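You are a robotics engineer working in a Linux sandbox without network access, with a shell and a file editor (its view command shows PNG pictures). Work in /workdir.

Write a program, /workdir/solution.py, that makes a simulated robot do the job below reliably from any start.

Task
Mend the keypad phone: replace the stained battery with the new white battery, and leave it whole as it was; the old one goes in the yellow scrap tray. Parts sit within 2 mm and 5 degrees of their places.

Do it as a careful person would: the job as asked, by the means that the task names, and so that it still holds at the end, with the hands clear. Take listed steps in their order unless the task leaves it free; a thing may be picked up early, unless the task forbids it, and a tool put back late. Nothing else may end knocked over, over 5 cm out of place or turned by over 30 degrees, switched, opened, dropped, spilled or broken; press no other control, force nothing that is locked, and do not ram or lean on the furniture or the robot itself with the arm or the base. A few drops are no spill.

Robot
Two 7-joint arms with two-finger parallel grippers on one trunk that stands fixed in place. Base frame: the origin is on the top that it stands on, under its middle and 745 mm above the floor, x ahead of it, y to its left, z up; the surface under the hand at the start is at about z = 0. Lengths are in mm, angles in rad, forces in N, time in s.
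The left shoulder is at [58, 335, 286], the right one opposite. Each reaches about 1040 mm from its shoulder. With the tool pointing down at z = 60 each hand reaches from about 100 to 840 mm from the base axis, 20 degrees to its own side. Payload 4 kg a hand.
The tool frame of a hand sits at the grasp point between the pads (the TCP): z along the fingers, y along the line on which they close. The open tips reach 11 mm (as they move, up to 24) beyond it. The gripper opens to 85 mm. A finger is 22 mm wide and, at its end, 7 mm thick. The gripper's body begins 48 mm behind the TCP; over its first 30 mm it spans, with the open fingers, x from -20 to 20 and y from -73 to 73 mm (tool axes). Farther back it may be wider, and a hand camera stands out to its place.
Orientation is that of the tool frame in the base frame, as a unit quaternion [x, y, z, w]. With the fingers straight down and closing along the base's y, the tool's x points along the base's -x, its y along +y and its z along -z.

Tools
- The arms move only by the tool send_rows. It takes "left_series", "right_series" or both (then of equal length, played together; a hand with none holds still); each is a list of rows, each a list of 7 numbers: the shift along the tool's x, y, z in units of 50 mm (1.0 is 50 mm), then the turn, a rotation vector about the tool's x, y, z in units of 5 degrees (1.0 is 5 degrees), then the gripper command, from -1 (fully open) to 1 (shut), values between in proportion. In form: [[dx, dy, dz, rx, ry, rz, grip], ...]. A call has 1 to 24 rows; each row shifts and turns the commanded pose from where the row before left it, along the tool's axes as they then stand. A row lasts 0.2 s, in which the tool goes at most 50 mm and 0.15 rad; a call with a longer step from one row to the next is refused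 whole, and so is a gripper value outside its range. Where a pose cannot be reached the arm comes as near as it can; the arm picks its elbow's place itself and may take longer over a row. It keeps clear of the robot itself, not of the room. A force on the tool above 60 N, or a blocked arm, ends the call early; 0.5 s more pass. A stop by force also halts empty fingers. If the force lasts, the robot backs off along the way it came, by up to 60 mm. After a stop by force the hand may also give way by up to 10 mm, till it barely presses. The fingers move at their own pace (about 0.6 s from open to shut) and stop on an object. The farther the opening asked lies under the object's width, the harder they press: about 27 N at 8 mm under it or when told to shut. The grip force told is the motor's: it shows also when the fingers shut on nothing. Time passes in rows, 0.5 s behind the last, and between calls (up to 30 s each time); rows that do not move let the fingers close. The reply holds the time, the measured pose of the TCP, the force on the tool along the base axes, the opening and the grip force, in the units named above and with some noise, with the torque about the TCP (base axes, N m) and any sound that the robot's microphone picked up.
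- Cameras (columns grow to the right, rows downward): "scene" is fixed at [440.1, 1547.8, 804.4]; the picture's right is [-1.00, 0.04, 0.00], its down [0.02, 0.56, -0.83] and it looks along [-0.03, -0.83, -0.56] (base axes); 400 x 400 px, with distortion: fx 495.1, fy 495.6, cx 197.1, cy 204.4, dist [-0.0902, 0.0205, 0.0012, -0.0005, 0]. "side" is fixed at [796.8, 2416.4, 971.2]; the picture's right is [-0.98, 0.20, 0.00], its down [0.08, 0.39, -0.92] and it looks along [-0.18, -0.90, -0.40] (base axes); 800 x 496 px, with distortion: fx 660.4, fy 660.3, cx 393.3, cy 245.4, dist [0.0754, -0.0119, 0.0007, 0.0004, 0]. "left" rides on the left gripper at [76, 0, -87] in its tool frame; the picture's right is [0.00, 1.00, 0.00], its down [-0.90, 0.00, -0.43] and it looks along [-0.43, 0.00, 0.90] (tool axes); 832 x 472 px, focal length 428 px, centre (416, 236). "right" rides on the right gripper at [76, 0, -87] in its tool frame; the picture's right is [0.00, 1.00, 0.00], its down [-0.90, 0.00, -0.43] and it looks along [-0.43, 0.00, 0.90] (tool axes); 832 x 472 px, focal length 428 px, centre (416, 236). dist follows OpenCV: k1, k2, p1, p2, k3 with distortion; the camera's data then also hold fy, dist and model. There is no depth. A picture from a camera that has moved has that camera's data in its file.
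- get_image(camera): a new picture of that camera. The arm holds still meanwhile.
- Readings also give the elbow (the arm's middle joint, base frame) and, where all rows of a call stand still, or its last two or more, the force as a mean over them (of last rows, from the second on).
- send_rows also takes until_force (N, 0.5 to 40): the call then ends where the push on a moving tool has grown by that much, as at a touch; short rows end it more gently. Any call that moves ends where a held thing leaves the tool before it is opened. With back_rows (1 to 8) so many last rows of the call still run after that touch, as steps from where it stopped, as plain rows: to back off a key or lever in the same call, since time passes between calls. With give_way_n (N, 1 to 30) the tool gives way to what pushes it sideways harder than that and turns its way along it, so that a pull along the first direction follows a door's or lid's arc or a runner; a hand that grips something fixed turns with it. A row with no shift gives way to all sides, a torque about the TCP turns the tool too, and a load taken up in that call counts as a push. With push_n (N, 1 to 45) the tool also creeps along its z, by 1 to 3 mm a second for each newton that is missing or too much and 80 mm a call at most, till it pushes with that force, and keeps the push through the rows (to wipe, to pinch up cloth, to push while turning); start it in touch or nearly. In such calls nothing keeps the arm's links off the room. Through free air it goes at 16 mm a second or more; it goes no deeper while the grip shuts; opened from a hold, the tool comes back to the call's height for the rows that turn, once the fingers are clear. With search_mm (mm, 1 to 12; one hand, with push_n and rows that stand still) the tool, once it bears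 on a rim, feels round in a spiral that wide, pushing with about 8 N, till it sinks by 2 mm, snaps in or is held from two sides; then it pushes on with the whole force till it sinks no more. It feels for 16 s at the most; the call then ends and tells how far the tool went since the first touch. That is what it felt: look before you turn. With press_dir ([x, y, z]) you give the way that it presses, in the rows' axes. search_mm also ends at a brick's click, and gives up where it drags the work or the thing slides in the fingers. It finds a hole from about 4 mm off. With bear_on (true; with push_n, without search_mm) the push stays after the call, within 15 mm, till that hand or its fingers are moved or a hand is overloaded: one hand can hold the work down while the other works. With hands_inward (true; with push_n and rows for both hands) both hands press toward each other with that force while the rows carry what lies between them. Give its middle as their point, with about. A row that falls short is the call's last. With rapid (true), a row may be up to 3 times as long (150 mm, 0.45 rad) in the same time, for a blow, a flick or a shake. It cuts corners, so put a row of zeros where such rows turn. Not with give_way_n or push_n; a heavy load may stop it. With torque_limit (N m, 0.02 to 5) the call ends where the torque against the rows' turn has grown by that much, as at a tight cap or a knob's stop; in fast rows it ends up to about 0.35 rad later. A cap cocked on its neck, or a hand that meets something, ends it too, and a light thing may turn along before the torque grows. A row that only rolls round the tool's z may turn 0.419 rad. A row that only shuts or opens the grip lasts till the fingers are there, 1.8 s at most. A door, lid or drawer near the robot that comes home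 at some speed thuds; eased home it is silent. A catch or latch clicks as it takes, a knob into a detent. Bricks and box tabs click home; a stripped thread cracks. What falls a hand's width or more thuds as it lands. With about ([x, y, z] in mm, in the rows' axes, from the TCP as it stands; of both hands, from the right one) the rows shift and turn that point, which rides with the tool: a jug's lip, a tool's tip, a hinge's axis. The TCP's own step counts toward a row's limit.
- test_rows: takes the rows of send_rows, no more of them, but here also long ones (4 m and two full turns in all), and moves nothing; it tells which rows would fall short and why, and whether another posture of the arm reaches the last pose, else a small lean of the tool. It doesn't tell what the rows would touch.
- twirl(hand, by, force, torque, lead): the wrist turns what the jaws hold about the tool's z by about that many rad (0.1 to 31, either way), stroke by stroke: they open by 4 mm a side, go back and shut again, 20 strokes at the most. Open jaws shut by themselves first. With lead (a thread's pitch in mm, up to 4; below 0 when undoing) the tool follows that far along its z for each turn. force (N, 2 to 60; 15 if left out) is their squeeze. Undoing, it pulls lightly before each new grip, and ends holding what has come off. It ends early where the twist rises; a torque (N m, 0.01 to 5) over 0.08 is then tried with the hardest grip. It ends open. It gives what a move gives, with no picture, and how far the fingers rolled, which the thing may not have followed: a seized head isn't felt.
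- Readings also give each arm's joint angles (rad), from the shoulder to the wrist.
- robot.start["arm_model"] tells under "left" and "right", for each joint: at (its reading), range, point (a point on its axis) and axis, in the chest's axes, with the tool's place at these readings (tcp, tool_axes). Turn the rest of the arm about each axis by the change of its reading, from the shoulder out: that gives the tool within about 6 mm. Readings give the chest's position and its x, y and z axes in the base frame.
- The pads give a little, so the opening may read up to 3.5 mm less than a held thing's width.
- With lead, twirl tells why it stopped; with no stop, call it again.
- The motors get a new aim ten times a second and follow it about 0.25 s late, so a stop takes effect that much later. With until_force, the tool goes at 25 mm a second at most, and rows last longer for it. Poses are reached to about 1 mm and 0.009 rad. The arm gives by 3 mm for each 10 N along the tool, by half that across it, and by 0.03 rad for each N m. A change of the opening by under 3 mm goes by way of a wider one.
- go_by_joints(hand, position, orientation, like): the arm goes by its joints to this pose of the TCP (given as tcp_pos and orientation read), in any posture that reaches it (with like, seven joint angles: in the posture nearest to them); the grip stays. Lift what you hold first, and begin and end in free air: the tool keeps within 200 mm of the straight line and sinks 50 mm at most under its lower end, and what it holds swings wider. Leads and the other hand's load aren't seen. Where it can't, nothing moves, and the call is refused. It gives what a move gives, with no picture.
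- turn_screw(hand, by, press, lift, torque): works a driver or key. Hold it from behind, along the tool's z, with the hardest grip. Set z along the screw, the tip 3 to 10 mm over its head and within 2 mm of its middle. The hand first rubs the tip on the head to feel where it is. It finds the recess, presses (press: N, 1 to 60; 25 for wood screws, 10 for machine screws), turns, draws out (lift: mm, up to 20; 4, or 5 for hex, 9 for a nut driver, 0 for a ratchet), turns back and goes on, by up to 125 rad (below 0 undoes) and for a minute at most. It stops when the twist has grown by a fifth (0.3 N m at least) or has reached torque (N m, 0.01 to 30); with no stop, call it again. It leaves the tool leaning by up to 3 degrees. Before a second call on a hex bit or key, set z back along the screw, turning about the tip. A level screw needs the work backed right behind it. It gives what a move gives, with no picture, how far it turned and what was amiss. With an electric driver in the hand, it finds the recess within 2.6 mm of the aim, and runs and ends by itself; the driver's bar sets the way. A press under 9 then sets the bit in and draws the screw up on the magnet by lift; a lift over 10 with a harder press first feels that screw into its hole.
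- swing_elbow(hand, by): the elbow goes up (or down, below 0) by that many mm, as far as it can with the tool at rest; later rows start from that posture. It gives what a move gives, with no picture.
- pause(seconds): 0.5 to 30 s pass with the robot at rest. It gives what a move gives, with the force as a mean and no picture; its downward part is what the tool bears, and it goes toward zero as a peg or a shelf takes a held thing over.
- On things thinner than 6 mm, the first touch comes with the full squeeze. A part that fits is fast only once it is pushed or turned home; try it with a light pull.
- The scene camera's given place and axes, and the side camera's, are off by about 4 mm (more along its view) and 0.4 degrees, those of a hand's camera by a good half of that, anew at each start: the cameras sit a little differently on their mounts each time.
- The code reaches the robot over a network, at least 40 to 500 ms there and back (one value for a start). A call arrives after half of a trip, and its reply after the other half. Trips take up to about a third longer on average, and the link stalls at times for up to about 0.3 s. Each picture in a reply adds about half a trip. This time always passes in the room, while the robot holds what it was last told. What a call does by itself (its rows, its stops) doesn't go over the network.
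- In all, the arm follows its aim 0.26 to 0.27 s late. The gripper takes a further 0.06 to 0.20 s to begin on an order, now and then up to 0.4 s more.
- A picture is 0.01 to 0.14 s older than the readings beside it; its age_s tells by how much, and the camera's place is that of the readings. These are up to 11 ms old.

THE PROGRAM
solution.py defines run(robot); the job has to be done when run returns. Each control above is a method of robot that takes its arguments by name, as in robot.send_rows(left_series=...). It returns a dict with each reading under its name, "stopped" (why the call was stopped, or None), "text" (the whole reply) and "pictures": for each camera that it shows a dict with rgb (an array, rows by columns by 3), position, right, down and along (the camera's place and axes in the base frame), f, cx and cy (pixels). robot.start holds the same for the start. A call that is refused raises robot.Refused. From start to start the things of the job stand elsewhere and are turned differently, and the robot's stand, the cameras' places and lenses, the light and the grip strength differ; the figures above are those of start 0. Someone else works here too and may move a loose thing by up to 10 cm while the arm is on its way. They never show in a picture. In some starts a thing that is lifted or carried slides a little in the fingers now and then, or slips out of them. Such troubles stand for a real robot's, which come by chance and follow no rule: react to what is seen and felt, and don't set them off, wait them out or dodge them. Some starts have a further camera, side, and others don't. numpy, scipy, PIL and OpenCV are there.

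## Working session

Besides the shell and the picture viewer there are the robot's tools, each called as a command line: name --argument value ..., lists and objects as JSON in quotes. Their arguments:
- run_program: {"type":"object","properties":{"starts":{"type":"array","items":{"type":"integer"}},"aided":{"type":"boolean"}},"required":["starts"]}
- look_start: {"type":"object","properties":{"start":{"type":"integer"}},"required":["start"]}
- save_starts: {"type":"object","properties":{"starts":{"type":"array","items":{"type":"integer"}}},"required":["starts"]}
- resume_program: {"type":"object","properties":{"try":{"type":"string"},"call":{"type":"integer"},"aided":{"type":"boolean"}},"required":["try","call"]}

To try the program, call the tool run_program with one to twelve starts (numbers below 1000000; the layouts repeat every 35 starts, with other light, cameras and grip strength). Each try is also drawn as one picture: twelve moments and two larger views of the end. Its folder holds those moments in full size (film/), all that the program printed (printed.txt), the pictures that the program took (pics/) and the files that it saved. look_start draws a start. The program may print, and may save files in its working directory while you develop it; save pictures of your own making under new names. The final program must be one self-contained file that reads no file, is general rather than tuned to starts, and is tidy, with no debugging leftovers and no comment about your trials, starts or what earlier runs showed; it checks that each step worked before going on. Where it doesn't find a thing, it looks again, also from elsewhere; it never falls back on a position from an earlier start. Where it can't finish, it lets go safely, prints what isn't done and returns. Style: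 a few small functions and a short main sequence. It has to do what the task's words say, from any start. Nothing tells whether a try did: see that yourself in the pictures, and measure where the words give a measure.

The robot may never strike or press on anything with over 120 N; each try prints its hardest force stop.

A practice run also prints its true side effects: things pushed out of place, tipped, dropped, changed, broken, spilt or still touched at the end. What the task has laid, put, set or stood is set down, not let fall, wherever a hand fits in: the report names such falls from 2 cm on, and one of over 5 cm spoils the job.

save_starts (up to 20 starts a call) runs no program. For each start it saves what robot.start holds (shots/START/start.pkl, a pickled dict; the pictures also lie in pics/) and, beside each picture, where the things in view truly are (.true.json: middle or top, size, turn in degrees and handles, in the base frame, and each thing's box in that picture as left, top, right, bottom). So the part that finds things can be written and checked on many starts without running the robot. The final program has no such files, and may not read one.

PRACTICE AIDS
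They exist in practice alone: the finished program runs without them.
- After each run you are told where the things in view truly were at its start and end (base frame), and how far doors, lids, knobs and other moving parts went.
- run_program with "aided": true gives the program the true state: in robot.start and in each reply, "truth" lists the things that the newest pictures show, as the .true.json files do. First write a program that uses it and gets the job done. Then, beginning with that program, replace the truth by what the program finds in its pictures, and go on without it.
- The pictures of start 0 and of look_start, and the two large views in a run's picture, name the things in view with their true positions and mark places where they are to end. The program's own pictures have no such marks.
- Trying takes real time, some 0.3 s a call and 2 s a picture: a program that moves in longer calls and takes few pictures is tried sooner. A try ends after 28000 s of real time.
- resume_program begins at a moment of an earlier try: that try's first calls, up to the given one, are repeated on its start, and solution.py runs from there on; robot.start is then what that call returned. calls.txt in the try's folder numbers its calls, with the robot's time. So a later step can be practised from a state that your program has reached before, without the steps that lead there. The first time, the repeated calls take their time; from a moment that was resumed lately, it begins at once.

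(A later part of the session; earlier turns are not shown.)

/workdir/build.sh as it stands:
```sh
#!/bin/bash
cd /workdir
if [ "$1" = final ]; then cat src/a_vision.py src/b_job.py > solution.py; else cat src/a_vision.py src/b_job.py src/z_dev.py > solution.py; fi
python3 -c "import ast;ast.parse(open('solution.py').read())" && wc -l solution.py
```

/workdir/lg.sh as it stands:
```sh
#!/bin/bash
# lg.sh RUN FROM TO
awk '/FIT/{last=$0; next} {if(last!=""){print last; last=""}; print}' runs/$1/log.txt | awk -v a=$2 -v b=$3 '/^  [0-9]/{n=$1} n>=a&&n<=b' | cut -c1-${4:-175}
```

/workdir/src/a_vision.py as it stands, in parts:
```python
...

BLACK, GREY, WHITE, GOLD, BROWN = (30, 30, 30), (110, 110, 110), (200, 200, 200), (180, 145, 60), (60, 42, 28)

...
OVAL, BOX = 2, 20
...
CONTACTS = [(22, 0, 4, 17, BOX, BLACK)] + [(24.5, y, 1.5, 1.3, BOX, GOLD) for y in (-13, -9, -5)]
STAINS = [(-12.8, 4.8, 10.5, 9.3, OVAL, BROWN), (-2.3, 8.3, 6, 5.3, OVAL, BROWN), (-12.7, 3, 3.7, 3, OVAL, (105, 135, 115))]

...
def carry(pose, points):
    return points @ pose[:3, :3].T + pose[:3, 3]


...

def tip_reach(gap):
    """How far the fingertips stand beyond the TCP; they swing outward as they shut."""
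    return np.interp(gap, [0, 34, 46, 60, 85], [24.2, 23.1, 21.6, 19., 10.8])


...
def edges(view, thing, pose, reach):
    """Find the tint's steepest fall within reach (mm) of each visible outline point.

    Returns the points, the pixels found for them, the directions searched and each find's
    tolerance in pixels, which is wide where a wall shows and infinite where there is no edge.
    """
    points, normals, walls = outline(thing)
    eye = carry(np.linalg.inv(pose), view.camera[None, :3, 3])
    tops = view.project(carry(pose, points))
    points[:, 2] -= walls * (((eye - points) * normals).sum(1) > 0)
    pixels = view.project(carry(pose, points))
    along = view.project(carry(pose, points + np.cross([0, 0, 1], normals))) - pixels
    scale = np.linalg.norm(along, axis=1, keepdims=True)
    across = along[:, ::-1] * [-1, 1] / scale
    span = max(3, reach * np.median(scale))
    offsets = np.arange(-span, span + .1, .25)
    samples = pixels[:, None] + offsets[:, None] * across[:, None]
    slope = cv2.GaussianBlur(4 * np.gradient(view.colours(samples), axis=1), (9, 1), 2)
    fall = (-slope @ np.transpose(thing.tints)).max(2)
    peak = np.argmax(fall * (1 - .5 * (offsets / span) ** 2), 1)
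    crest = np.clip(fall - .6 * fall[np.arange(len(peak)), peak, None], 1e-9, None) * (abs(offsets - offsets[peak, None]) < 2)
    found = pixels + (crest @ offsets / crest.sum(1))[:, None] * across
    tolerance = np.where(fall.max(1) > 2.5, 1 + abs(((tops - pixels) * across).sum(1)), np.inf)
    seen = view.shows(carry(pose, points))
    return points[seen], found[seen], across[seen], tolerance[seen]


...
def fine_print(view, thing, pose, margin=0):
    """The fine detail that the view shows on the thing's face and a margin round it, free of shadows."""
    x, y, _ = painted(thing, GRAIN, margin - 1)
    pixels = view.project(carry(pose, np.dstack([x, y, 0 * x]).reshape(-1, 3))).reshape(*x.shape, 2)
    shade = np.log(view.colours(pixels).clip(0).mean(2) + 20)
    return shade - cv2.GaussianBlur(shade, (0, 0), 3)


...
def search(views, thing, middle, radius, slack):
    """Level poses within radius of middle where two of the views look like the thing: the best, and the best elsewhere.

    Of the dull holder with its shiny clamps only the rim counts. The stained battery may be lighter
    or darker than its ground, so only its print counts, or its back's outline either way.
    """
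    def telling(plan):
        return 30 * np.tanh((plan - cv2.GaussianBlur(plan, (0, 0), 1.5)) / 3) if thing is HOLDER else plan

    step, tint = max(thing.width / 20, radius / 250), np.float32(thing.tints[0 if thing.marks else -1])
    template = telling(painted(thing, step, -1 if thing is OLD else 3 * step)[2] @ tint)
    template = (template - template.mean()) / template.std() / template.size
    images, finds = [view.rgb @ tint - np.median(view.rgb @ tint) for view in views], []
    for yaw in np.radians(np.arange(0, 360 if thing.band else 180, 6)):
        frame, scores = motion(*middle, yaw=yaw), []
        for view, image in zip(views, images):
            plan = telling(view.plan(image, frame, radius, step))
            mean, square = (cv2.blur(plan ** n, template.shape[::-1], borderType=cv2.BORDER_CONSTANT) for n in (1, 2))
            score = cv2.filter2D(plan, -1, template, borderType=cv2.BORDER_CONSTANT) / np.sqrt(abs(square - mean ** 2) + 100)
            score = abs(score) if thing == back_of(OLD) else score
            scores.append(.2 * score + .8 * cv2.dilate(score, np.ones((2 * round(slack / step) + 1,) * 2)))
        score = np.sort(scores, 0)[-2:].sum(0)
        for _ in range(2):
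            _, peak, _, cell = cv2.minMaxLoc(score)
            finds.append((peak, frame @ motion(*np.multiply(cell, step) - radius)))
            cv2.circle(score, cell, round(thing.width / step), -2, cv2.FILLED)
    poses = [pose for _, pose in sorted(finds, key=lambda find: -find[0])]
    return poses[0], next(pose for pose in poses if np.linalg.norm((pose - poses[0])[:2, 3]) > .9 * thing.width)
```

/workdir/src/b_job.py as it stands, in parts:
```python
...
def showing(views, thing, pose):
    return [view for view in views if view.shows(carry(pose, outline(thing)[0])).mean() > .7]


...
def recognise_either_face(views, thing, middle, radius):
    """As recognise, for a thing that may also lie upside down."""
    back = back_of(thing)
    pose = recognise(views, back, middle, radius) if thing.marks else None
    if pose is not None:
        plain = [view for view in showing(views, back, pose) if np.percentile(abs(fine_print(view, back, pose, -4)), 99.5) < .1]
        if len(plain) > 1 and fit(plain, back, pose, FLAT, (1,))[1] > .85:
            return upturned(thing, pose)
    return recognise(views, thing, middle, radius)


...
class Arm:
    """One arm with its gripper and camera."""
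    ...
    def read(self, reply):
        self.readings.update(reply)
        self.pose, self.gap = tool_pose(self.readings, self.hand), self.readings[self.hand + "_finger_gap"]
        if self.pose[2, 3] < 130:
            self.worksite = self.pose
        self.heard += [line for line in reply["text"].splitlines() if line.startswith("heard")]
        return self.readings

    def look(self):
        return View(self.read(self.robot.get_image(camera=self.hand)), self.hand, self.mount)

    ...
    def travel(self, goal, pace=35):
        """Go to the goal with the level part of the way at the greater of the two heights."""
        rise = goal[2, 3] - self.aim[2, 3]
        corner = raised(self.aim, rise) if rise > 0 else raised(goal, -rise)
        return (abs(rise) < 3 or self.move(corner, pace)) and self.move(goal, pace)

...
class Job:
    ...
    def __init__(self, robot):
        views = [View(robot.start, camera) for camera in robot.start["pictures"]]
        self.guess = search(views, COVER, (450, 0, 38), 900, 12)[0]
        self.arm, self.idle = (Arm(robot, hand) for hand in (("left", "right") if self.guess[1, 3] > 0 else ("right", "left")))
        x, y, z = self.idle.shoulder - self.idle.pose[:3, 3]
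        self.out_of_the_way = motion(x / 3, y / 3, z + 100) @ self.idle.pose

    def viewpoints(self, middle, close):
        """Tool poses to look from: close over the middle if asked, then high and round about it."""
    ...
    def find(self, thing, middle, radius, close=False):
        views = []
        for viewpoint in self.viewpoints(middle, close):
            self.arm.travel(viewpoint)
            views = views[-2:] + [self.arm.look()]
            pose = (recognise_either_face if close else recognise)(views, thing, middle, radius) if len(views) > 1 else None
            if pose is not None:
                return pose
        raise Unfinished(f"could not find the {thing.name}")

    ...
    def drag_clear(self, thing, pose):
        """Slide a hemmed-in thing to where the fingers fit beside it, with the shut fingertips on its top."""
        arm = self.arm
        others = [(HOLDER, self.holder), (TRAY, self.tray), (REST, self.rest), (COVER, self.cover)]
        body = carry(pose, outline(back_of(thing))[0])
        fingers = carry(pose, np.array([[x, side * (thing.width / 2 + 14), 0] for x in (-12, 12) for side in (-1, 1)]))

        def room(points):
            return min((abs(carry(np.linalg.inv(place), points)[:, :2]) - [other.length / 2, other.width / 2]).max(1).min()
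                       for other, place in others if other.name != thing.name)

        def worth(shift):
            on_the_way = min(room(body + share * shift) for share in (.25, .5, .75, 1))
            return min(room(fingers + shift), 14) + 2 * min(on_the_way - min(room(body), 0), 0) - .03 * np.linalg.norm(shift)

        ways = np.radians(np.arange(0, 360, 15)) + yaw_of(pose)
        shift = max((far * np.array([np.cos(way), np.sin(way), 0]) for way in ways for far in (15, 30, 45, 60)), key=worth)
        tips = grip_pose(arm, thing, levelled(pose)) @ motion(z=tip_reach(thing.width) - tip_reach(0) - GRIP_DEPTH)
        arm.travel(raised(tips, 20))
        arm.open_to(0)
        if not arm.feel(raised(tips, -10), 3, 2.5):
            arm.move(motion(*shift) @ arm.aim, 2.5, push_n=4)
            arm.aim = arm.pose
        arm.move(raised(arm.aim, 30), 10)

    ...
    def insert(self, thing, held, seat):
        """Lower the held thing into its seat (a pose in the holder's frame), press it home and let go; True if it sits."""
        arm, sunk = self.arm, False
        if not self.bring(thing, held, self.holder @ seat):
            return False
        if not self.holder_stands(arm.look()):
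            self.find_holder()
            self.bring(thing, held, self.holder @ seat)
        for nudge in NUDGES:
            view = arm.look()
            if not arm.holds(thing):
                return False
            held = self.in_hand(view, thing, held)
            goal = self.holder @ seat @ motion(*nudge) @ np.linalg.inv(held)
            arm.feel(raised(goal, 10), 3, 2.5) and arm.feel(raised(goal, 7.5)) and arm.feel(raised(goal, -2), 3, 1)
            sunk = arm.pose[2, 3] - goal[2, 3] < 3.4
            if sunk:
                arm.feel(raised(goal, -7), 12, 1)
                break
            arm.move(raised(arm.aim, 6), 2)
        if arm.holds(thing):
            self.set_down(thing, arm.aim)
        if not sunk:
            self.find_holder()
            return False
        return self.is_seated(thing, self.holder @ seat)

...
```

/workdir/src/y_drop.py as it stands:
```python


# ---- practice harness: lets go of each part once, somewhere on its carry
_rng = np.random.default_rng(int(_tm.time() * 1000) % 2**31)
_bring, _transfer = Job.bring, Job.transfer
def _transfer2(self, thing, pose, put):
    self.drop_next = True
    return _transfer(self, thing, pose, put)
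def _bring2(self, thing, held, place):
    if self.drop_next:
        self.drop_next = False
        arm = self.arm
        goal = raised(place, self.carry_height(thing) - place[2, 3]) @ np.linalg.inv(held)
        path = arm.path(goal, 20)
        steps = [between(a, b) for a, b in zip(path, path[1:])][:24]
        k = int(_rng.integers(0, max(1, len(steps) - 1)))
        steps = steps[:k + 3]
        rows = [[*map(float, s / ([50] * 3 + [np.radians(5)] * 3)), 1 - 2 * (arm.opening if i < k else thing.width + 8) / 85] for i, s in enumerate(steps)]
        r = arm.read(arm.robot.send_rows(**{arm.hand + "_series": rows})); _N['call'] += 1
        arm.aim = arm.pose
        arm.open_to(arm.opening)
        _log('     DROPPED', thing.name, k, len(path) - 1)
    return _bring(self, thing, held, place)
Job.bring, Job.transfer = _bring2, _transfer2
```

```bash
cd /workdir && python3 - <<'E'
a=open('src/a_vision.py').read(); b=open('src/b_job.py').read()
def rep(s,o,n):
    assert s.count(o)==1,o
    return s.replace(o,n)
a=rep(a,'''STAINS = [(-12.8, 4.8, 10.5, 9.3, OVAL, BROWN), (-2.3, 8.3, 6, 5.3, OVAL, BROWN), (-12.7, 3, 3.7, 3, OVAL, (105, 135, 115))]''',
'''STAINS = [(-12.8, 4.8, 10.5, 9.3, OVAL, BROWN), (-2.3, 8.3, 6, 5.3, OVAL, BROWN), (-12.7, 3, 3.7, 3, OVAL, GREEN)]''')
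a=rep(a,'''BLACK, GREY, WHITE, GOLD, BROWN = (30, 30, 30), (110, 110, 110), (200, 200, 200), (180, 145, 60), (60, 42, 28)''',
'''BLACK, GREY, WHITE = (30, 30, 30), (110, 110, 110), (200, 200, 200)
GOLD, BROWN, GREEN = (180, 145, 60), (60, 42, 28), (105, 135, 115)''')
a=rep(a,'''    crest = np.clip(fall - .6 * fall[np.arange(len(peak)), peak, None], 1e-9, None) * (abs(offsets - offsets[peak, None]) < 2)
''','''    crest = np.clip(fall - .6 * fall[np.arange(len(peak)), peak, None], 1e-9, None)
    crest = crest * (abs(offsets - offsets[peak, None]) < 2)
''')
a=rep(a,'''            score = cv2.filter2D(plan, -1, template, borderType=cv2.BORDER_CONSTANT) / np.sqrt(abs(square - mean ** 2) + 100)
''','''            spread = np.sqrt(abs(square - mean ** 2) + 100)
            score = cv2.filter2D(plan, -1, template, borderType=cv2.BORDER_CONSTANT) / spread
''')
b=rep(b,'''        plain = [view for view in showing(views, back, pose) if np.percentile(abs(fine_print(view, back, pose, -4)), 99.5) < .1]
''','''        plain = [view for view in showing(views, back, pose)
                 if np.percentile(abs(fine_print(view, back, pose, -4)), 99.5) < .1]
''')
b=rep(b,'''        self.arm, self.idle = (Arm(robot, hand) for hand in (("left", "right") if self.guess[1, 3] > 0 else ("right", "left")))
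''','''        hands = ("left", "right") if self.guess[1, 3] > 0 else ("right", "left")
        self.arm, self.idle = (Arm(robot, hand) for hand in hands)
''')
b=rep(b,'''        views = []
        for viewpoint in self.viewpoints(middle, close):
            self.arm.travel(viewpoint)
            views = views[-2:] + [self.arm.look()]
            pose = (recognise_either_face if close else recognise)(views, thing, middle, radius) if len(views) > 1 else None
''','''        views, finder = [], recognise_either_face if close else recognise
        for viewpoint in self.viewpoints(middle, close):
            self.arm.travel(viewpoint)
            views = views[-2:] + [self.arm.look()]
            pose = finder(views, thing, middle, radius) if len(views) > 1 else None
''')
b=rep(b,'''            return min((abs(carry(np.linalg.inv(place), points)[:, :2]) - [other.length / 2, other.width / 2]).max(1).min()
                       for other, place in others if other.name != thing.name)
''','''            return min(clearance(points, other, place) for other, place in others if other.name != thing.name)
''')
b=rep(b,'''            on_the_way = min(room(body + share * shift) for share in (.25, .5, .75, 1))
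            return min(room(fingers + shift), 14) + 2 * min(on_the_way - min(room(body), 0), 0) - .03 * np.linalg.norm(shift)
''','''            on_the_way = min(room(body + share * shift) for share in (.25, .5, .75, 1)) - min(room(body), 0)
            return min(room(fingers + shift), 14) + 2 * min(on_the_way, 0) - .03 * np.linalg.norm(shift)
''')
b=rep(b,'''        shift = max((far * np.array([np.cos(way), np.sin(way), 0]) for way in ways for far in (15, 30, 45, 60)), key=worth)
''','''        shifts = [far * np.array([np.cos(way), np.sin(way), 0]) for way in ways for far in (15, 30, 45, 60)]
        shift = max(shifts, key=worth)
''')
b=rep(b,'''"""Lower the held thing into its seat (a pose in the holder's frame), press it home and let go; True if it sits."""''',
'''"""Lower the held thing into its seat (in the holder's frame), press it home and let go; True if it sits."""''')
a=rep(a,'''def tip_reach(gap):''','''def clearance(points, thing, pose):
    """How far the nearest of the points keeps off the thing, seen from above; below 0 inside it."""
    return (abs(carry(np.linalg.inv(pose), points)[:, :2]) - [thing.length / 2, thing.width / 2]).max(1).min()


def tip_reach(gap):''')
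open('src/a_vision.py','w').write(a); open('src/b_job.py','w').write(b)
E
./build.sh final; awk 'length>120{print FILENAME": "FNR": "length": "$0}' solution.py; ./build.sh && cat src/y_drop.py >> solution.py
```

```text
839 solution.py
solution.py: 154: 121:         marks += [(*p, (i + 1) * np.pi / 2) for p in np.linspace(centres[i], centres[(i + 1) % 4], count // 2 + 2)[1:-1]]
solution.py: 473: 121:         return [pointing_down(motion(*stage[:5]) @ motion(yaw=stage[5])) for stage in np.linspace(start, end, count + 1)]
solution.py: 613: 121:         """Lift the gripped thing just over the phone's height; its pose in the tool's frame, or None if it slips out."""
solution.py: 747: 122:         """Right a part that lies upside down: stand it on end in the cover's place, past upright, and let it tip over."""
909 solution.py
```

run_program --starts '[17,1,3,6,9,12,20,23,26,29,31,33]' --aided true

```text
start 17: the program ran to its end; ended at 370 s after 213 calls; force stops 0; side effects: none; picture: runs/027_start17/film.png
truly, at the start (base frame, mm): white battery middle [560.0, 697.0, 16.0], turned -146.0 degrees; keypad phone middle [463.0, 520.0, 30.0], turned -135.0 degrees; red battery cover middle [463.0, 520.0, 35.0], turned -135.0 degrees; yellow scrap tray top [325.0, 396.0, 4.0], turned -135.0 degrees; iron phone holder middle [463.0, 520.0, 15.0], turned -135.0 degrees; battery rest middle [560.0, 697.0, 7.0], turned -146.0 degrees; scrap tray middle [325.0, 396.0, 14.0], turned -135.0 degrees; battery leaflet middle [593.0, 319.0, 133.0], turned -116.0 degrees
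truly, at the end (base frame, mm): white battery middle [456.0, 513.0, 34.0], turned -135.0 degrees; keypad phone middle [463.0, 520.0, 30.0], turned -135.0 degrees; red battery cover middle [463.0, 520.0, 35.0], turned -135.0 degrees; stained battery middle [325.0, 395.0, 7.0], turned -140.0 degrees; yellow scrap tray top [324.0, 395.0, 4.0], turned -135.0 degrees; iron phone holder middle [463.0, 520.0, 15.0], turned -135.0 degrees; battery leaflet middle [593.0, 319.0, 133.0], turned -116.0 degrees; scrap tray middle [324.0, 395.0, 14.0], turned -135.0 degrees; battery rest middle [561.0, 697.0, 7.0], turned -146.0 degrees; small yellow plug middle [771.0, 769.0, 4.0], turned -135.0 degrees

start 1: the program ran to its end; ended at 437 s after 225 calls; force stops 0; side effects: none; picture: runs/027_start1/film.png
truly, at the start (base frame, mm): white battery middle [773.0, -441.0, 16.0], turned 132.0 degrees; keypad phone middle [625.0, -428.0, 30.0], turned 135.0 degrees; red battery cover middle [625.0, -428.0, 35.0], turned 135.0 degrees; yellow scrap tray top [502.0, -290.0, 4.0], turned 135.0 degrees; battery leaflet middle [452.0, -606.0, 133.0], turned 119.0 degrees; scrap tray middle [502.0, -290.0, 14.0], turned 135.0 degrees; iron phone holder middle [625.0, -428.0, 15.0], turned 135.0 degrees
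truly, at the end (base frame, mm): white battery middle [619.0, -422.0, 34.0], turned 135.0 degrees; keypad phone middle [625.0, -428.0, 30.0], turned 135.0 degrees; red battery cover middle [625.0, -428.0, 35.0], turned 135.0 degrees; stained battery middle [500.0, -288.0, 7.0], turned 135.0 degrees; yellow scrap tray top [502.0, -290.0, 4.0], turned 135.0 degrees; iron phone holder middle [625.0, -428.0, 15.0], turned 135.0 degrees; battery rest middle [774.0, -441.0, 7.0], turned 132.0 degrees; scrap tray middle [502.0, -290.0, 14.0], turned 135.0 degrees; battery leaflet middle [452.0, -606.0, 133.0], turned 119.0 degrees; small yellow plug middle [875.0, -736.0, 4.0], turned 135.0 degrees

start 3: the program ran to its end; ended at 337 s after 222 calls; force stops 0; side effects: none; picture: runs/027_start3/film.png
truly, at the start (base frame, mm): white battery middle [443.0, 658.0, 16.0], turned -149.0 degrees; keypad phone middle [463.0, 520.0, 30.0], turned -135.0 degrees; red battery cover middle [463.0, 520.0, 35.0], turned -135.0 degrees; yellow scrap tray top [325.0, 396.0, 4.0], turned -135.0 degrees; iron phone holder middle [463.0, 520.0, 15.0], turned -135.0 degrees; scrap tray middle [325.0, 396.0, 14.0], turned -135.0 degrees; battery rest middle [443.0, 658.0, 7.0], turned -149.0 degrees; battery leaflet middle [709.0, 423.0, 133.0], turned -123.0 degrees
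truly, at the end (base frame, mm): white battery middle [457.0, 513.0, 34.0], turned -135.0 degrees; keypad phone middle [463.0, 520.0, 30.0], turned -135.0 degrees; red battery cover middle [463.0, 520.0, 35.0], turned -135.0 degrees; stained battery middle [325.0, 396.0, 7.0], turned -135.0 degrees; yellow scrap tray top [325.0, 396.0, 4.0], turned -135.0 degrees; iron phone holder middle [463.0, 520.0, 15.0], turned -135.0 degrees; battery rest middle [440.0, 659.0, 7.0], turned -151.0 degrees; scrap tray middle [325.0, 396.0, 14.0], turned -135.0 degrees; battery leaflet middle [709.0, 423.0, 133.0], turned -123.0 degrees; small yellow plug middle [771.0, 769.0, 4.0], turned -135.0 degrees

start 6: the program ran to its end; ended at 377 s after 203 calls; force stops 0; side effects: none; picture: runs/027_start6/film.png
truly, at the start (base frame, mm): white battery middle [813.0, -454.0, 16.0], turned 125.0 degrees; keypad phone middle [626.0, -428.0, 30.0], turned 135.0 degrees; red battery cover middle [626.0, -428.0, 35.0], turned 135.0 degrees; yellow scrap tray top [502.0, -290.0, 4.0], turned 135.0 degrees; battery leaflet middle [457.0, -624.0, 133.0], turned 115.0 degrees; scrap tray middle [502.0, -290.0, 14.0], turned 135.0 degrees; iron phone holder middle [626.0, -428.0, 15.0], turned 135.0 degrees
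truly, at the end (base frame, mm): white battery middle [619.0, -421.0, 34.0], turned 135.0 degrees; keypad phone middle [626.0, -428.0, 30.0], turned 135.0 degrees; red battery cover middle [626.0, -428.0, 35.0], turned 135.0 degrees; stained battery middle [501.0, -286.0, 7.0], turned 133.0 degrees; yellow scrap tray top [499.0, -287.0, 4.0], turned 135.0 degrees; iron phone holder middle [626.0, -428.0, 15.0], turned 135.0 degrees; scrap tray middle [499.0, -287.0, 14.0], turned 135.0 degrees; battery rest middle [813.0, -454.0, 7.0], turned 125.0 degrees; battery leaflet middle [457.0, -624.0, 133.0], turned 115.0 degrees; small yellow plug middle [875.0, -736.0, 4.0], turned 135.0 degrees

start 9: the program ran to its end; ended at 899 s after 497 calls; force stops 0; side effects: none; picture: runs/027_start9/film.png
truly, at the start (base frame, mm): white battery middle [479.0, 714.0, 16.0], turned -105.0 degrees; keypad phone middle [463.0, 520.0, 30.0], turned -135.0 degrees; red battery cover middle [463.0, 520.0, 35.0], turned -135.0 degrees; yellow scrap tray top [325.0, 396.0, 4.0], turned -135.0 degrees; iron phone holder middle [463.0, 520.0, 15.0], turned -135.0 degrees; battery rest middle [479.0, 714.0, 7.0], turned -105.0 degrees; scrap tray middle [325.0, 396.0, 14.0], turned -135.0 degrees; battery leaflet middle [706.0, 363.0, 133.0], turned -119.0 degrees; small yellow plug middle [771.0, 769.0, 4.0], turned -135.0 degrees
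truly, at the end (base frame, mm): white battery middle [457.0, 513.0, 34.0], turned -135.0 degrees; keypad phone middle [463.0, 520.0, 30.0], turned -135.0 degrees; red battery cover middle [463.0, 520.0, 35.0], turned -135.0 degrees; stained battery middle [324.0, 396.0, 7.0], turned -136.0 degrees; yellow scrap tray top [325.0, 396.0, 4.0], turned -135.0 degrees; iron phone holder middle [463.0, 520.0, 15.0], turned -135.0 degrees; scrap tray middle [325.0, 396.0, 14.0], turned -135.0 degrees; battery rest middle [480.0, 715.0, 7.0], turned -105.0 degrees; battery leaflet middle [706.0, 363.0, 133.0], turned -119.0 degrees; small yellow plug middle [771.0, 769.0, 4.0], turned -135.0 degrees

start 12: the program ran to its end; ended at 321 s after 192 calls; force stops 0; side effects: none; picture: runs/027_start12/film.png
truly, at the start (base frame, mm): white battery middle [587.0, 497.0, 16.0], turned -150.0 degrees; keypad phone middle [463.0, 520.0, 30.0], turned -135.0 degrees; red battery cover middle [463.0, 520.0, 35.0], turned -135.0 degrees; yellow scrap tray top [325.0, 396.0, 4.0], turned -135.0 degrees; iron phone holder middle [463.0, 520.0, 15.0], turned -135.0 degrees; battery rest middle [587.0, 497.0, 7.0], turned -150.0 degrees; scrap tray middle [325.0, 396.0, 14.0], turned -135.0 degrees; battery leaflet middle [670.0, 330.0, 133.0], turned -128.0 degrees
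truly, at the end (base frame, mm): white battery middle [457.0, 514.0, 34.0], turned -135.0 degrees; keypad phone middle [463.0, 520.0, 30.0], turned -135.0 degrees; red battery cover middle [463.0, 520.0, 35.0], turned -135.0 degrees; stained battery middle [325.0, 396.0, 7.0], turned -134.0 degrees; yellow scrap tray top [325.0, 396.0, 4.0], turned -135.0 degrees; iron phone holder middle [463.0, 520.0, 15.0], turned -135.0 degrees; battery rest middle [587.0, 497.0, 7.0], turned -150.0 degrees; scrap tray middle [325.0, 396.0, 14.0], turned -135.0 degrees; battery leaflet middle [670.0, 330.0, 133.0], turned -128.0 degrees; small yellow plug middle [771.0, 769.0, 4.0], turned -135.0 degrees

start 20: the program ran to its end; ended at 447 s after 273 calls; force stops 0; side effects: none; picture: runs/027_start20/film.png
truly, at the start (base frame, mm): white battery middle [466.0, 668.0, 16.0], turned -122.0 degrees; keypad phone middle [463.0, 520.0, 30.0], turned -135.0 degrees; red battery cover middle [463.0, 520.0, 35.0], turned -135.0 degrees; yellow scrap tray top [325.0, 396.0, 4.0], turned -135.0 degrees; iron phone holder middle [463.0, 520.0, 15.0], turned -135.0 degrees; battery rest middle [466.0, 668.0, 7.0], turned -122.0 degrees; battery leaflet middle [653.0, 372.0, 133.0], turned -134.0 degrees; scrap tray middle [325.0, 396.0, 14.0], turned -135.0 degrees
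truly, at the end (base frame, mm): white battery middle [457.0, 513.0, 34.0], turned -135.0 degrees; keypad phone middle [463.0, 520.0, 30.0], turned -135.0 degrees; red battery cover middle [463.0, 520.0, 35.0], turned -135.0 degrees; stained battery middle [333.0, 400.0, 7.0], turned -152.0 degrees; yellow scrap tray top [326.0, 396.0, 4.0], turned -135.0 degrees; iron phone holder middle [463.0, 520.0, 15.0], turned -135.0 degrees; battery rest middle [478.0, 663.0, 7.0], turned -122.0 degrees; scrap tray middle [326.0, 396.0, 14.0], turned -135.0 degrees; battery leaflet middle [653.0, 372.0, 133.0], turned -134.0 degrees; small yellow plug middle [771.0, 769.0, 4.0], turned -135.0 degrees

start 23: the program ran to its end; ended at 328 s after 198 calls; force stops 0; side effects: none; picture: runs/027_start23/film.png
truly, at the start (base frame, mm): white battery middle [464.0, 659.0, 16.0], turned -145.0 degrees; keypad phone middle [463.0, 520.0, 30.0], turned -135.0 degrees; red battery cover middle [463.0, 520.0, 35.0], turned -135.0 degrees; yellow scrap tray top [325.0, 396.0, 4.0], turned -135.0 degrees; iron phone holder middle [463.0, 520.0, 15.0], turned -135.0 degrees; scrap tray middle [325.0, 396.0, 14.0], turned -135.0 degrees; battery rest middle [464.0, 659.0, 7.0], turned -145.0 degrees; battery leaflet middle [621.0, 270.0, 133.0], turned -136.0 degrees
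truly, at the end (base frame, mm): white battery middle [457.0, 513.0, 34.0], turned -135.0 degrees; keypad phone middle [463.0, 520.0, 30.0], turned -135.0 degrees; red battery cover middle [463.0, 520.0, 35.0], turned -135.0 degrees; stained battery middle [327.0, 396.0, 7.0], turned -175.0 degrees; yellow scrap tray top [320.0, 391.0, 4.0], turned -135.0 degrees; iron phone holder middle [463.0, 520.0, 15.0], turned -135.0 degrees; battery rest middle [464.0, 659.0, 7.0], turned -145.0 degrees; scrap tray middle [320.0, 391.0, 14.0], turned -135.0 degrees; battery leaflet middle [621.0, 270.0, 133.0], turned -136.0 degrees; small yellow plug middle [771.0, 769.0, 4.0], turned -135.0 degrees

start 26: the program ran to its end; ended at 442 s after 276 calls; force stops 0; side effects: none; picture: runs/027_start26/film.png
truly, at the start (base frame, mm): white battery middle [621.0, 677.0, 16.0], turned -140.0 degrees; keypad phone middle [463.0, 520.0, 30.0], turned -135.0 degrees; red battery cover middle [463.0, 520.0, 35.0], turned -135.0 degrees; yellow scrap tray top [325.0, 396.0, 4.0], turned -135.0 degrees; iron phone holder middle [463.0, 520.0, 15.0], turned -135.0 degrees; battery leaflet middle [657.0, 404.0, 133.0], turned -129.0 degrees; battery rest middle [621.0, 677.0, 7.0], turned -140.0 degrees; scrap tray middle [325.0, 396.0, 14.0], turned -135.0 degrees
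truly, at the end (base frame, mm): white battery middle [457.0, 514.0, 34.0], turned -135.0 degrees; keypad phone middle [463.0, 520.0, 30.0], turned -135.0 degrees; red battery cover middle [463.0, 520.0, 35.0], turned -135.0 degrees; stained battery middle [325.0, 395.0, 7.0], turned -136.0 degrees; yellow scrap tray top [325.0, 396.0, 4.0], turned -135.0 degrees; iron phone holder middle [463.0, 520.0, 15.0], turned -135.0 degrees; battery leaflet middle [657.0, 404.0, 133.0], turned -129.0 degrees; scrap tray middle [325.0, 396.0, 14.0], turned -135.0 degrees; battery rest middle [621.0, 677.0, 7.0], turned -140.0 degrees; small yellow plug middle [771.0, 769.0, 4.0], turned -135.0 degrees

start 29: the program ran to its end; ended at 354 s after 203 calls; force stops 0; side effects: none; picture: runs/027_start29/film.png
truly, at the start (base frame, mm): white battery middle [569.0, 706.0, 16.0], turned -121.0 degrees; keypad phone middle [463.0, 520.0, 30.0], turned -135.0 degrees; red battery cover middle [463.0, 520.0, 35.0], turned -135.0 degrees; yellow scrap tray top [325.0, 396.0, 4.0], turned -135.0 degrees; iron phone holder middle [463.0, 520.0, 15.0], turned -135.0 degrees; battery rest middle [569.0, 706.0, 7.0], turned -121.0 degrees; scrap tray middle [325.0, 396.0, 14.0], turned -135.0 degrees; battery leaflet middle [636.0, 297.0, 133.0], turned -148.0 degrees; small yellow plug middle [771.0, 769.0, 4.0], turned -135.0 degrees; yellow lead middle [700.0, 877.0, 2.0]
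truly, at the end (base frame, mm): white battery middle [457.0, 513.0, 34.0], turned -135.0 degrees; keypad phone middle [463.0, 520.0, 30.0], turned -135.0 degrees; red battery cover middle [463.0, 520.0, 35.0], turned -135.0 degrees; stained battery middle [326.0, 396.0, 7.0], turned -136.0 degrees; yellow scrap tray top [325.0, 396.0, 4.0], turned -135.0 degrees; iron phone holder middle [463.0, 520.0, 15.0], turned -135.0 degrees; scrap tray middle [325.0, 396.0, 14.0], turned -135.0 degrees; battery rest middle [569.0, 706.0, 7.0], turned -121.0 degrees; battery leaflet middle [636.0, 297.0, 133.0], turned -148.0 degrees; small yellow plug middle [771.0, 769.0, 4.0], turned -135.0 degrees

start 31: the program ran to its end; ended at 331 s after 225 calls; force stops 0; side effects: none; picture: runs/027_start31/film.png
truly, at the start (base frame, mm): white battery middle [560.0, 652.0, 16.0], turned -130.0 degrees; keypad phone middle [463.0, 520.0, 30.0], turned -135.0 degrees; red battery cover middle [463.0, 520.0, 35.0], turned -135.0 degrees; yellow scrap tray top [325.0, 396.0, 4.0], turned -135.0 degrees; iron phone holder middle [463.0, 520.0, 15.0], turned -135.0 degrees; battery rest middle [560.0, 652.0, 7.0], turned -130.0 degrees; battery leaflet middle [669.0, 415.0, 133.0], turned -122.0 degrees; scrap tray middle [325.0, 396.0, 14.0], turned -135.0 degrees
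truly, at the end (base frame, mm): white battery middle [456.0, 513.0, 34.0], turned -135.0 degrees; keypad phone middle [463.0, 520.0, 30.0], turned -135.0 degrees; red battery cover middle [463.0, 520.0, 35.0], turned -135.0 degrees; stained battery middle [324.0, 395.0, 7.0], turned -136.0 degrees; yellow scrap tray top [325.0, 396.0, 4.0], turned -135.0 degrees; iron phone holder middle [463.0, 520.0, 15.0], turned -135.0 degrees; battery rest middle [560.0, 652.0, 7.0], turned -130.0 degrees; battery leaflet middle [669.0, 415.0, 133.0], turned -122.0 degrees; scrap tray middle [325.0, 396.0, 14.0], turned -135.0 degrees; small yellow plug middle [771.0, 769.0, 4.0], turned -135.0 degrees

start 33: the program ran to its end; ended at 356 s after 208 calls; force stops 0; side effects: none; picture: runs/027_start33/film.png
truly, at the start (base frame, mm): white battery middle [419.0, 663.0, 16.0], turned -99.0 degrees; keypad phone middle [463.0, 520.0, 30.0], turned -135.0 degrees; red battery cover middle [463.0, 520.0, 35.0], turned -135.0 degrees; yellow scrap tray top [325.0, 396.0, 4.0], turned -135.0 degrees; iron phone holder middle [463.0, 520.0, 15.0], turned -135.0 degrees; scrap tray middle [325.0, 396.0, 14.0], turned -135.0 degrees; battery leaflet middle [654.0, 438.0, 133.0], turned -130.0 degrees; battery rest middle [419.0, 663.0, 7.0], turned -99.0 degrees
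truly, at the end (base frame, mm): white battery middle [457.0, 513.0, 34.0], turned -135.0 degrees; keypad phone middle [463.0, 520.0, 30.0], turned -135.0 degrees; red battery cover middle [463.0, 520.0, 35.0], turned -135.0 degrees; stained battery middle [326.0, 397.0, 7.0], turned -138.0 degrees; yellow scrap tray top [325.0, 396.0, 4.0], turned -135.0 degrees; iron phone holder middle [463.0, 520.0, 15.0], turned -135.0 degrees; battery leaflet middle [654.0, 438.0, 133.0], turned -130.0 degrees; battery rest middle [419.0, 663.0, 7.0], turned -99.0 degrees; scrap tray middle [325.0, 396.0, 14.0], turned -135.0 degrees; small yellow plug middle [771.0, 769.0, 4.0], turned -135.0 degrees
```

```bash
cd /workdir && python3 scan.py 027; grep -h stopped: runs/027_*/printed.txt; mkdir -p backup/src_027 && cp src/*.py backup/src_027/
```

```text
1 | 42:DROP-c 43:AGAIN | 79:DROP-s 80:AGAIN 86:AGAIN | 125:DROP-w 126:AGAIN 137:TOUCH-pick 138:TOUCH-pick 146:DRAG 150:AGAIN 168:in-w | 191:DROP-c 192:AGAIN 203:TOUCH-pick 204:TOUCH-pick 215:in-c(slid [0.7, 2.3, 1.0, -5.1, -0.3, 0.2]) | [225]
3 | 43:DROP-c 44:AGAIN | 81:DROP-s 82:AGAIN 88:AGAIN | 126:DROP-w 127:AGAIN 138:TOUCH-pick 139:TOUCH-pick 147:DRAG 152:AGAIN 170:in-w | 193:DROP-c 194:AGAIN 212:in-c | [222]
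6 | 43:DROP-c 44:AGAIN | 81:DROP-s 82:AGAIN 88:AGAIN | 124:DROP-w 125:AGAIN 136:TOUCH-pick 137:TOUCH-pick 147:in-w | 168:DROP-c 169:AGAIN 182:TOUCH-pick 193:in-c(slid [0.9, 1.2, 0.6, -3.7, -0.2, -0.0]) | [203]
9 | 42:DROP-c 43:AGAIN 54:TOUCH-pick 55:TOUCH-pick 63:DRAG 67:AGAIN 78:TOUCH-pick 86:LOST 87:DRAG 91:AGAIN | 128:DROP-s 129:AGAIN 135:AGAIN | 170:DROP-w 171:AGAIN 182:TOUCH-pick 183:TOUCH-pick 191:DRAG 195:AGAIN 206:TOUCH-pick 207:TOUCH-pick 215:DRAG 219:AGAIN 230:TOUCH-pick 231:TOUCH-pick 239:DRAG 243:AGAIN 254:TOUCH-pick 255:TOUCH-pick 263:DRAG 267:AGAIN 278:TOUCH-pick 279:TOUCH-pick 287:DRAG 291:AGAIN 302:TOUCH-pick 303:TOUCH-pick 311:DRAG 315:AGAIN 326:TOUCH-pick 327:TOUCH-pick 335:DRAG 339:AGAIN 350:TOUCH-pick 351:TOUCH-pick 359:DRAG 363:AGAIN 374:TOUCH-pick 375:TOUCH-pick 383:DRAG 387:AGAIN 398:TOUCH-pick 399:TOUCH-pick 407:DRAG 411:AGAIN 429:in-w | 442:AGAIN 467:DROP-c 468:AGAIN 487:in-c | [497]
12 | 41:DROP-c 42:AGAIN | 78:DROP-s 79:AGAIN 85:AGAIN | 121:DROP-w 122:AGAIN 141:in-w | 162:DROP-c 163:AGAIN 182:in-c | [192]
17 | 41:DROP-c 42:AGAIN | 77:DROP-s 78:AGAIN 84:AGAIN | 124:DROP-w 125:AGAIN 144:in-w | 165:DROP-c 166:AGAIN 184:LOST 185:AGAIN 203:in-c | [213]
20 | 43:DROP-c 44:AGAIN 55:AGAIN | 93:DROP-s 94:AGAIN | 113:DROP-w 114:AGAIN 125:TOUCH-pick 126:TOUCH-pick 134:DRAG 139:AGAIN 150:TOUCH-pick 158:LOST 159:DRAG 163:AGAIN 181:LOST 182:AGAIN 200:in-w | 223:DROP-c 224:AGAIN 241:LOST 242:AGAIN 263:in-c | [273]
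23 | 43:DROP-c 44:AGAIN | 81:DROP-s 82:AGAIN 88:AGAIN | 125:DROP-w 126:AGAIN 145:in-w | 167:DROP-c 168:AGAIN 188:in-c | [198]
26 | 42:DROP-c 43:AGAIN | 81:DROP-s 82:AGAIN 88:AGAIN | 126:DROP-w 127:AGAIN 146:in-w | 169:LOST 170:AGAIN 189:DROP-c 190:AGAIN 199:UPSIDEDOWN-c 207:AGAIN 211:UPSIDEDOWN-c 245:TIPPED 247:AGAIN 266:in-c | [276]
29 | 41:DROP-c 42:AGAIN | 78:DROP-s 79:AGAIN 85:AGAIN | 127:DROP-w 128:AGAIN 146:in-w 151:in-w | 174:DROP-c 175:AGAIN 193:in-c | [203]
31 | 41:DROP-c 42:AGAIN | 82:DROP-s 83:AGAIN 89:AGAIN | 128:DROP-w 129:AGAIN 148:in-w | 169:DROP-c 170:AGAIN 181:TOUCH-pick 182:TOUCH-pick 190:DRAG 194:AGAIN 205:TOUCH-pick 206:TOUCH-pick 215:in-c | [225]
33 | 42:DROP-c 43:AGAIN | 78:DROP-s 79:AGAIN 85:AGAIN | 123:DROP-w 124:AGAIN 142:in-w | 163:DROP-c 164:AGAIN 180:AGAIN 180:LOST 198:in-c | [208]
```

```bash
cd /workdir && ./lg.sh 027_start9 168 245 190 | grep -v LOOK; grep -h "FOUND white" runs/027_start9/log.txt; cat dev.py
```

```text
  168 t306.7 lift<pick n3 478.2 714.3 72.5 0.1 -0.2 75.2 f 1 gap 34.2 
  170 t311.0 open_to<insert<fit_new n1 457.7 529.5 74.0 0.1 -0.3 47.8 f 1 gap 22.2 
     DROPPED white battery 7 11
  171 t312.4 travel<find<find_again n3 459.4 529.7 169.2 0.1 -0.4 47.8 f 1 gap 22.2 
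  172 t315.0 travel<find<find_again n9 458.7 531.1 167.8 -0.2 -2.9 -20.1 f 1 gap 22.2 
  174 t318.8 travel<find<find_again n12 458.8 531.2 167.9 0.2 -2.5 71.5 f 1 gap 22.2 
     FIT white battery [173, 175] free4 match 0.97 [434.34 590.02 5.83 0.00 0.00 40.59] TRUE [434.0, 590.0, 3.0] -139.0 0
     FOUND white battery [434.34 590.02 5.83 0.00 0.00 40.59] TRUE [434.0, 590.0, 3.0] -139.0 0
  176 t334.4 open_to<pick n1 458.0 531.1 168.0 0.1 -2.6 71.4 f 1 gap 47.9 
  177 t336.2 travel<close_in<pick n5 434.6 592.0 167.6 -0.3 0.1 40.4 f 0 gap 47.9 
  178 t337.6 travel<close_in<pick n3 434.7 592.1 71.7 0.0 0.4 40.5 f 1 gap 47.9 
     FIT white battery [179] free4 match 1.00 [433.78 589.74 5.65 0.00 0.00 40.62] TRUE [434.0, 590.0, 3.0] -139.0 0
  180 t340.8 feel<close_in<pick n9 434.3 591.2 35.6 0.0 0.4 40.5 f 1 gap 47.9 
     FIT white battery [179, 181] free4 match 1.00 [433.89 589.75 5.68 0.00 0.00 40.62] TRUE [434.0, 590.0, 3.0] -139.0 0
  182 t342.8 feel<close_in<pick n6 433.7 590.5 35.4 -0.1 0.3 40.5 f 1 gap 47.9 ['stopped in row 3 TOUCH']
  183 t344.3 feel<settle<close_in<pick n8 433.8 590.7 35.4 -0.1 0.3 40.5 f 1 gap 47.9 ['stopped in row 3 TOUCH']
     FIT white battery [184] free4 match 1.00 [433.85 589.76 5.55 0.00 0.00 40.64] TRUE [434.0, 590.0, 3.0] -139.0 0
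  185 t346.1 open_to<pick n1 434.3 590.2 36.2 -0.2 0.2 40.5 f 3 gap 41.4 
  186 t347.5 feel<settle<pick n8 433.4 590.4 36.4 -0.1 0.3 40.5 f 3 gap 40.8 ['stopped in row 3 TOUCH']
  187 t348.7 open_to<pick n1 433.8 590.5 36.0 -0.0 0.3 40.5 f 1 gap 35.4 
  188 t351.0 feel<settle<pick n9 434.6 590.9 31.3 0.1 -0.3 40.6 f 2 gap 35.4 ['stopped in row 7 TOUCH']
  189 t352.1 travel<drag_clear<pick n1 434.1 590.1 49.5 0.1 -0.4 40.5 f 0 gap 35.4 
  190 t353.3 travel<drag_clear<pick n1 433.2 588.8 49.0 -0.0 0.3 40.5 f 1 gap 35.4 
  191 t354.7 open_to<drag_clear<pick n1 433.2 589.2 49.3 0.0 0.1 40.5 f 1 gap 0.0 
  192 t357.6 feel<drag_clear<pick n12 434.4 589.1 29.4 0.0 0.1 40.5 f 1 gap 0.0 ['stopped in row 10 TOUCH']
  193 t362.2 drag_clear<pick n19 438.2 634.9 29.3 0.0 0.0 40.5 f 4 gap 0.0 
  194 t363.6 drag_clear<pick n3 436.6 634.6 57.1 0.0 0.1 40.5 f 1 gap 0.0 
  195 t365.2 travel<find<find_again n4 438.5 636.4 169.0 0.0 0.0 40.5 f 1 gap 0.0 
  196 t367.5 travel<find<find_again n7 436.5 634.8 168.1 -0.2 -2.8 -7.7 f 1 gap 0.0 
  198 t371.2 travel<find<find_again n12 435.8 634.4 168.0 -0.0 -2.8 84.0 f 0 gap 0.0 
     FIT white battery [197, 199] free4 match 1.00 [438.03 634.83 5.56 0.00 0.00 40.64] TRUE [438.0, 635.0, 3.0] -139.0 0
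     FOUND white battery [438.03 634.83 5.56 0.00 0.00 40.64] TRUE [438.0, 635.0, 3.0] -139.0 0
  200 t377.5 open_to<pick n1 435.8 634.3 167.9 -0.0 -2.8 84.2 f 1 gap 47.4 
  201 t379.6 travel<close_in<pick n6 438.0 635.4 167.9 -0.2 0.1 40.6 f 1 gap 47.4 
  202 t381.0 travel<close_in<pick n3 438.0 633.8 69.3 -0.2 0.1 40.7 f 0 gap 47.4 
     FIT white battery [203] free4 match 1.00 [437.64 634.95 5.37 0.00 0.00 40.57] TRUE [438.0, 635.0, 3.0] -139.0 0
  204 t384.3 feel<close_in<pick n9 438.0 634.6 35.2 -0.2 0.1 40.7 f 0 gap 47.4 
     FIT white battery [203, 205] free4 match 1.00 [437.63 634.84 5.78 0.00 0.00 40.62] TRUE [438.0, 635.0, 3.0] -139.0 0
  206 t386.8 feel<close_in<pick n5 437.8 635.0 28.7 -0.1 0.0 40.7 f 1 gap 47.9 ['stopped in row 5 TOUCH']
  207 t388.6 feel<settle<close_in<pick n4 438.0 634.7 28.5 0.1 -0.1 40.7 f 3 gap 47.9 ['stopped in row 4 TOUCH']
     FIT white battery [208] free4 match 1.00 [437.79 634.88 5.72 0.00 0.00 40.59] TRUE [438.0, 635.0, 3.0] -139.0 0
  209 t390.4 open_to<pick n1 437.7 634.8 28.9 0.1 -0.1 40.7 f 2 gap 40.8 
  210 t392.2 feel<settle<pick n4 437.6 634.3 28.1 0.1 -0.0 40.7 f 3 gap 40.8 ['stopped in row 4 TOUCH']
  211 t393.5 open_to<pick n1 437.5 634.3 27.8 0.3 0.0 40.2 f 2 gap 35.8 
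  212 t395.0 feel<settle<pick n3 437.9 634.6 27.2 0.3 0.0 40.2 f 2 gap 35.6 ['stopped in row 3 TOUCH']
  213 t396.2 travel<drag_clear<pick n1 437.7 635.3 49.7 0.1 -0.1 40.2 f 1 gap 35.9 
  214 t397.2 travel<drag_clear<pick n1 437.7 635.4 49.4 -0.3 0.2 40.9 f 0 gap 35.9 
  215 t398.6 open_to<drag_clear<pick n1 437.7 635.1 49.3 -0.2 0.3 40.9 f 1 gap 0.0 
  216 t401.7 feel<drag_clear<pick n13 437.4 635.4 29.3 -0.2 0.3 40.9 f 1 gap 0.0 ['stopped in row 11 TOUCH']
  217 t404.0 drag_clear<pick n7 435.6 649.4 29.5 -0.4 0.2 40.7 f 4 gap 0.0 
  218 t405.6 drag_clear<pick n4 435.4 650.2 56.7 -0.3 0.2 40.7 f 1 gap 0.0 
  219 t407.2 travel<find<find_again n4 434.5 648.7 168.4 -0.3 0.1 40.7 f 0 gap 0.0 
  220 t409.5 travel<find<find_again n7 434.9 651.1 167.0 0.3 -2.7 -5.9 f 1 gap 0.0 
  222 t413.2 travel<find<find_again n12 435.0 650.2 167.7 0.1 -2.9 85.9 f 1 gap 0.0 
     FIT white battery [221, 223] free4 match 1.00 [435.74 649.50 5.44 0.00 0.00 40.76] TRUE [436.0, 650.0, 3.0] -139.0 0
     FOUND white battery [435.74 649.50 5.44 0.00 0.00 40.76] TRUE [436.0, 650.0, 3.0] -139.0 0
  224 t418.9 open_to<pick n1 434.9 650.3 167.6 0.0 -3.0 85.7 f 1 gap 47.3 
  225 t421.0 travel<close_in<pick n6 434.2 649.8 167.4 0.4 0.1 40.5 f 1 gap 47.3 
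  226 t422.4 travel<close_in<pick n3 435.6 649.4 72.9 0.4 0.1 40.6 f 1 gap 47.3 
     FIT white battery [227] free4 match 1.00 [435.56 649.46 5.53 0.00 0.00 40.92] TRUE [436.0, 650.0, 3.0] -139.0 0
  228 t425.4 feel<close_in<pick n8 434.7 649.6 34.0 0.4 0.2 41.1 f 1 gap 47.3 
     FIT white battery [227, 229] free4 match 1.00 [435.55 649.48 5.72 0.00 0.00 40.85] TRUE [436.0, 650.0, 3.0] -139.0 0
  230 t427.8 feel<close_in<pick n5 435.8 649.5 28.4 0.2 -0.2 41.1 f 1 gap 47.3 ['stopped in row 5 TOUCH']
  231 t429.5 feel<settle<close_in<pick n4 435.5 649.8 28.4 0.1 -0.1 40.6 f 1 gap 48.0 ['stopped in row 4 TOUCH']
     FIT white battery [232] free4 match 1.00 [435.30 649.55 5.70 0.00 0.00 40.71] TRUE [436.0, 650.0, 3.0] -139.0 0
  233 t431.2 open_to<pick n1 435.5 650.0 29.3 0.0 0.0 40.6 f 2 gap 41.2 
  234 t432.8 feel<settle<pick n4 435.4 649.3 29.7 0.0 0.1 40.6 f 3 gap 40.8 ['stopped in row 4 TOUCH']
  235 t434.0 open_to<pick n1 435.4 650.4 30.0 0.0 0.0 40.6 f 2 gap 35.9 
  236 t435.6 feel<settle<pick n4 435.1 649.5 30.1 0.0 0.1 40.6 f 4 gap 35.9 ['stopped in row 4 TOUCH']
  237 t436.6 travel<drag_clear<pick n1 435.9 649.9 48.7 -0.1 0.0 41.2 f 0 gap 35.9 
  238 t437.7 travel<drag_clear<pick n1 435.7 649.8 48.2 -0.1 0.0 41.1 f 0 gap 35.9 
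  239 t439.1 open_to<drag_clear<pick n1 435.7 649.8 48.2 -0.1 0.0 41.1 f 1 gap 0.1 
  240 t441.9 feel<drag_clear<pick n12 435.4 650.1 29.4 -0.1 0.0 41.1 f 1 gap 0.1 ['stopped in row 10 TOUCH']
  241 t444.0 drag_clear<pick n6 424.7 659.0 29.4 -0.1 0.0 41.1 f 4 gap 0.1 
  242 t445.6 drag_clear<pick n4 424.0 658.8 57.2 -0.1 0.0 41.1 f 1 gap 0.1 
  243 t447.2 travel<find<find_again n4 422.7 657.9 169.2 -0.1 0.0 41.1 f 1 gap 0.1 
  244 t449.5 travel<find<find_again n7 422.7 658.3 166.8 -0.0 -2.9 -4.2 f 1 gap 0.1 
     FOUND white battery [434.34 590.02 5.83 0.00 0.00 40.59] TRUE [434.0, 590.0, 3.0] -139.0 0
     FOUND white battery [438.03 634.83 5.56 0.00 0.00 40.64] TRUE [438.0, 635.0, 3.0] -139.0 0
     FOUND white battery [435.74 649.50 5.44 0.00 0.00 40.76] TRUE [436.0, 650.0, 3.0] -139.0 0
     FOUND white battery [425.30 657.33 4.92 0.00 0.00 42.49] TRUE [425.0, 657.0, 3.0] -137.0 0
     FOUND white battery [417.68 666.42 5.29 0.00 0.00 45.03] TRUE [418.0, 666.0, 3.0] -135.0 0
     FOUND white battery [409.91 675.52 5.96 0.00 0.00 48.09] TRUE [410.0, 675.0, 3.0] -132.0 0
     FOUND white battery [398.87 682.78 5.96 0.00 0.00 49.93] TRUE [399.0, 683.0, 3.0] -130.0 0
     FOUND white battery [395.14 696.32 5.29 0.00 0.00 52.23] TRUE [395.0, 696.0, 3.0] -128.0 0
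     FOUND white battery [398.61 709.12 5.95 0.00 0.00 54.28] TRUE [399.0, 709.0, 3.0] -126.0 0
     FOUND white battery [402.43 724.04 5.50 0.00 0.00 56.47] TRUE [403.0, 724.0, 3.0] -123.0 0
     FOUND white battery [405.59 738.28 5.72 0.00 0.00 58.63] TRUE [406.0, 738.0, 3.0] -121.0 0
import glob, pickle, os, numpy as np, cv2
from PIL import Image
exec(open('/workdir/src/a_vision.py').read())
exec(open('/workdir/src/b_job.py').read())
np.set_printoptions(precision=2, suppress=True, linewidth=220)
def show(p):
    return None if p is None else np.r_[p[:3,3], np.degrees(Rotation.from_matrix(p[:3,:3]).as_euler('xyz'))]
def files(run):
    d = '/workdir/runs/' + run.rstrip('/')
    vs = sorted(glob.glob(d+'/v*.pkl'))
    ps = sorted(p for p in glob.glob(d+'/pics/*.png') if not os.path.basename(p).startswith('000'))
    return {int(os.path.basename(v)[1:-4]): (v, p) for v, p in zip(vs, ps)}
def load(run, n, mount=None):
    v, p = files(run)[n]
    m = pickle.load(open(v,'rb'))
    rgb = np.array(Image.open(p).convert('RGB'))
    view = View({**m['reply'], 'pictures': {m['hand']: {**m['pic'], 'rgb': rgb}}}, m['hand'], m['mount'] if mount is None else mount)
    view.raw, view.meta, view.n = rgb, m, n
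    return view
def draw(view, items=(), scale=1):
    im = cv2.resize(view.raw, None, fx=scale, fy=scale, interpolation=cv2.INTER_CUBIC)
    for thing, pose in items:
        for u in view.project(carry(pose, outline(thing)[0])):
            cv2.circle(im, (int((u[0]+.5)*scale), int((u[1]+.5)*scale)), 1, (0,255,0), -1)
    cv2.putText(im, str(view.n), (5,20), 0, .7, (255,255,0), 2)
    return im
def sheet(ims, out, cols=2, scale=1):
    ims = [cv2.resize(i, None, fx=scale, fy=scale, interpolation=cv2.INTER_AREA if scale<1 else cv2.INTER_CUBIC) for i in ims]
    h = max(i.shape[0] for i in ims); w = max(i.shape[1] for i in ims)
    M = np.zeros((h*((len(ims)+cols-1)//cols), w*cols, 3), np.uint8)
    for k,i in enumerate(ims): M[k//cols*h:k//cols*h+i.shape[0], k%cols*w:k%cols*w+i.shape[1]] = i
    Image.fromarray(M).save(out)
def views(run, ns, out='/workdir/v1.png', cols=2, scale=1):
    sheet([draw(load(run, n)) for n in ns], out, cols, scale)
```

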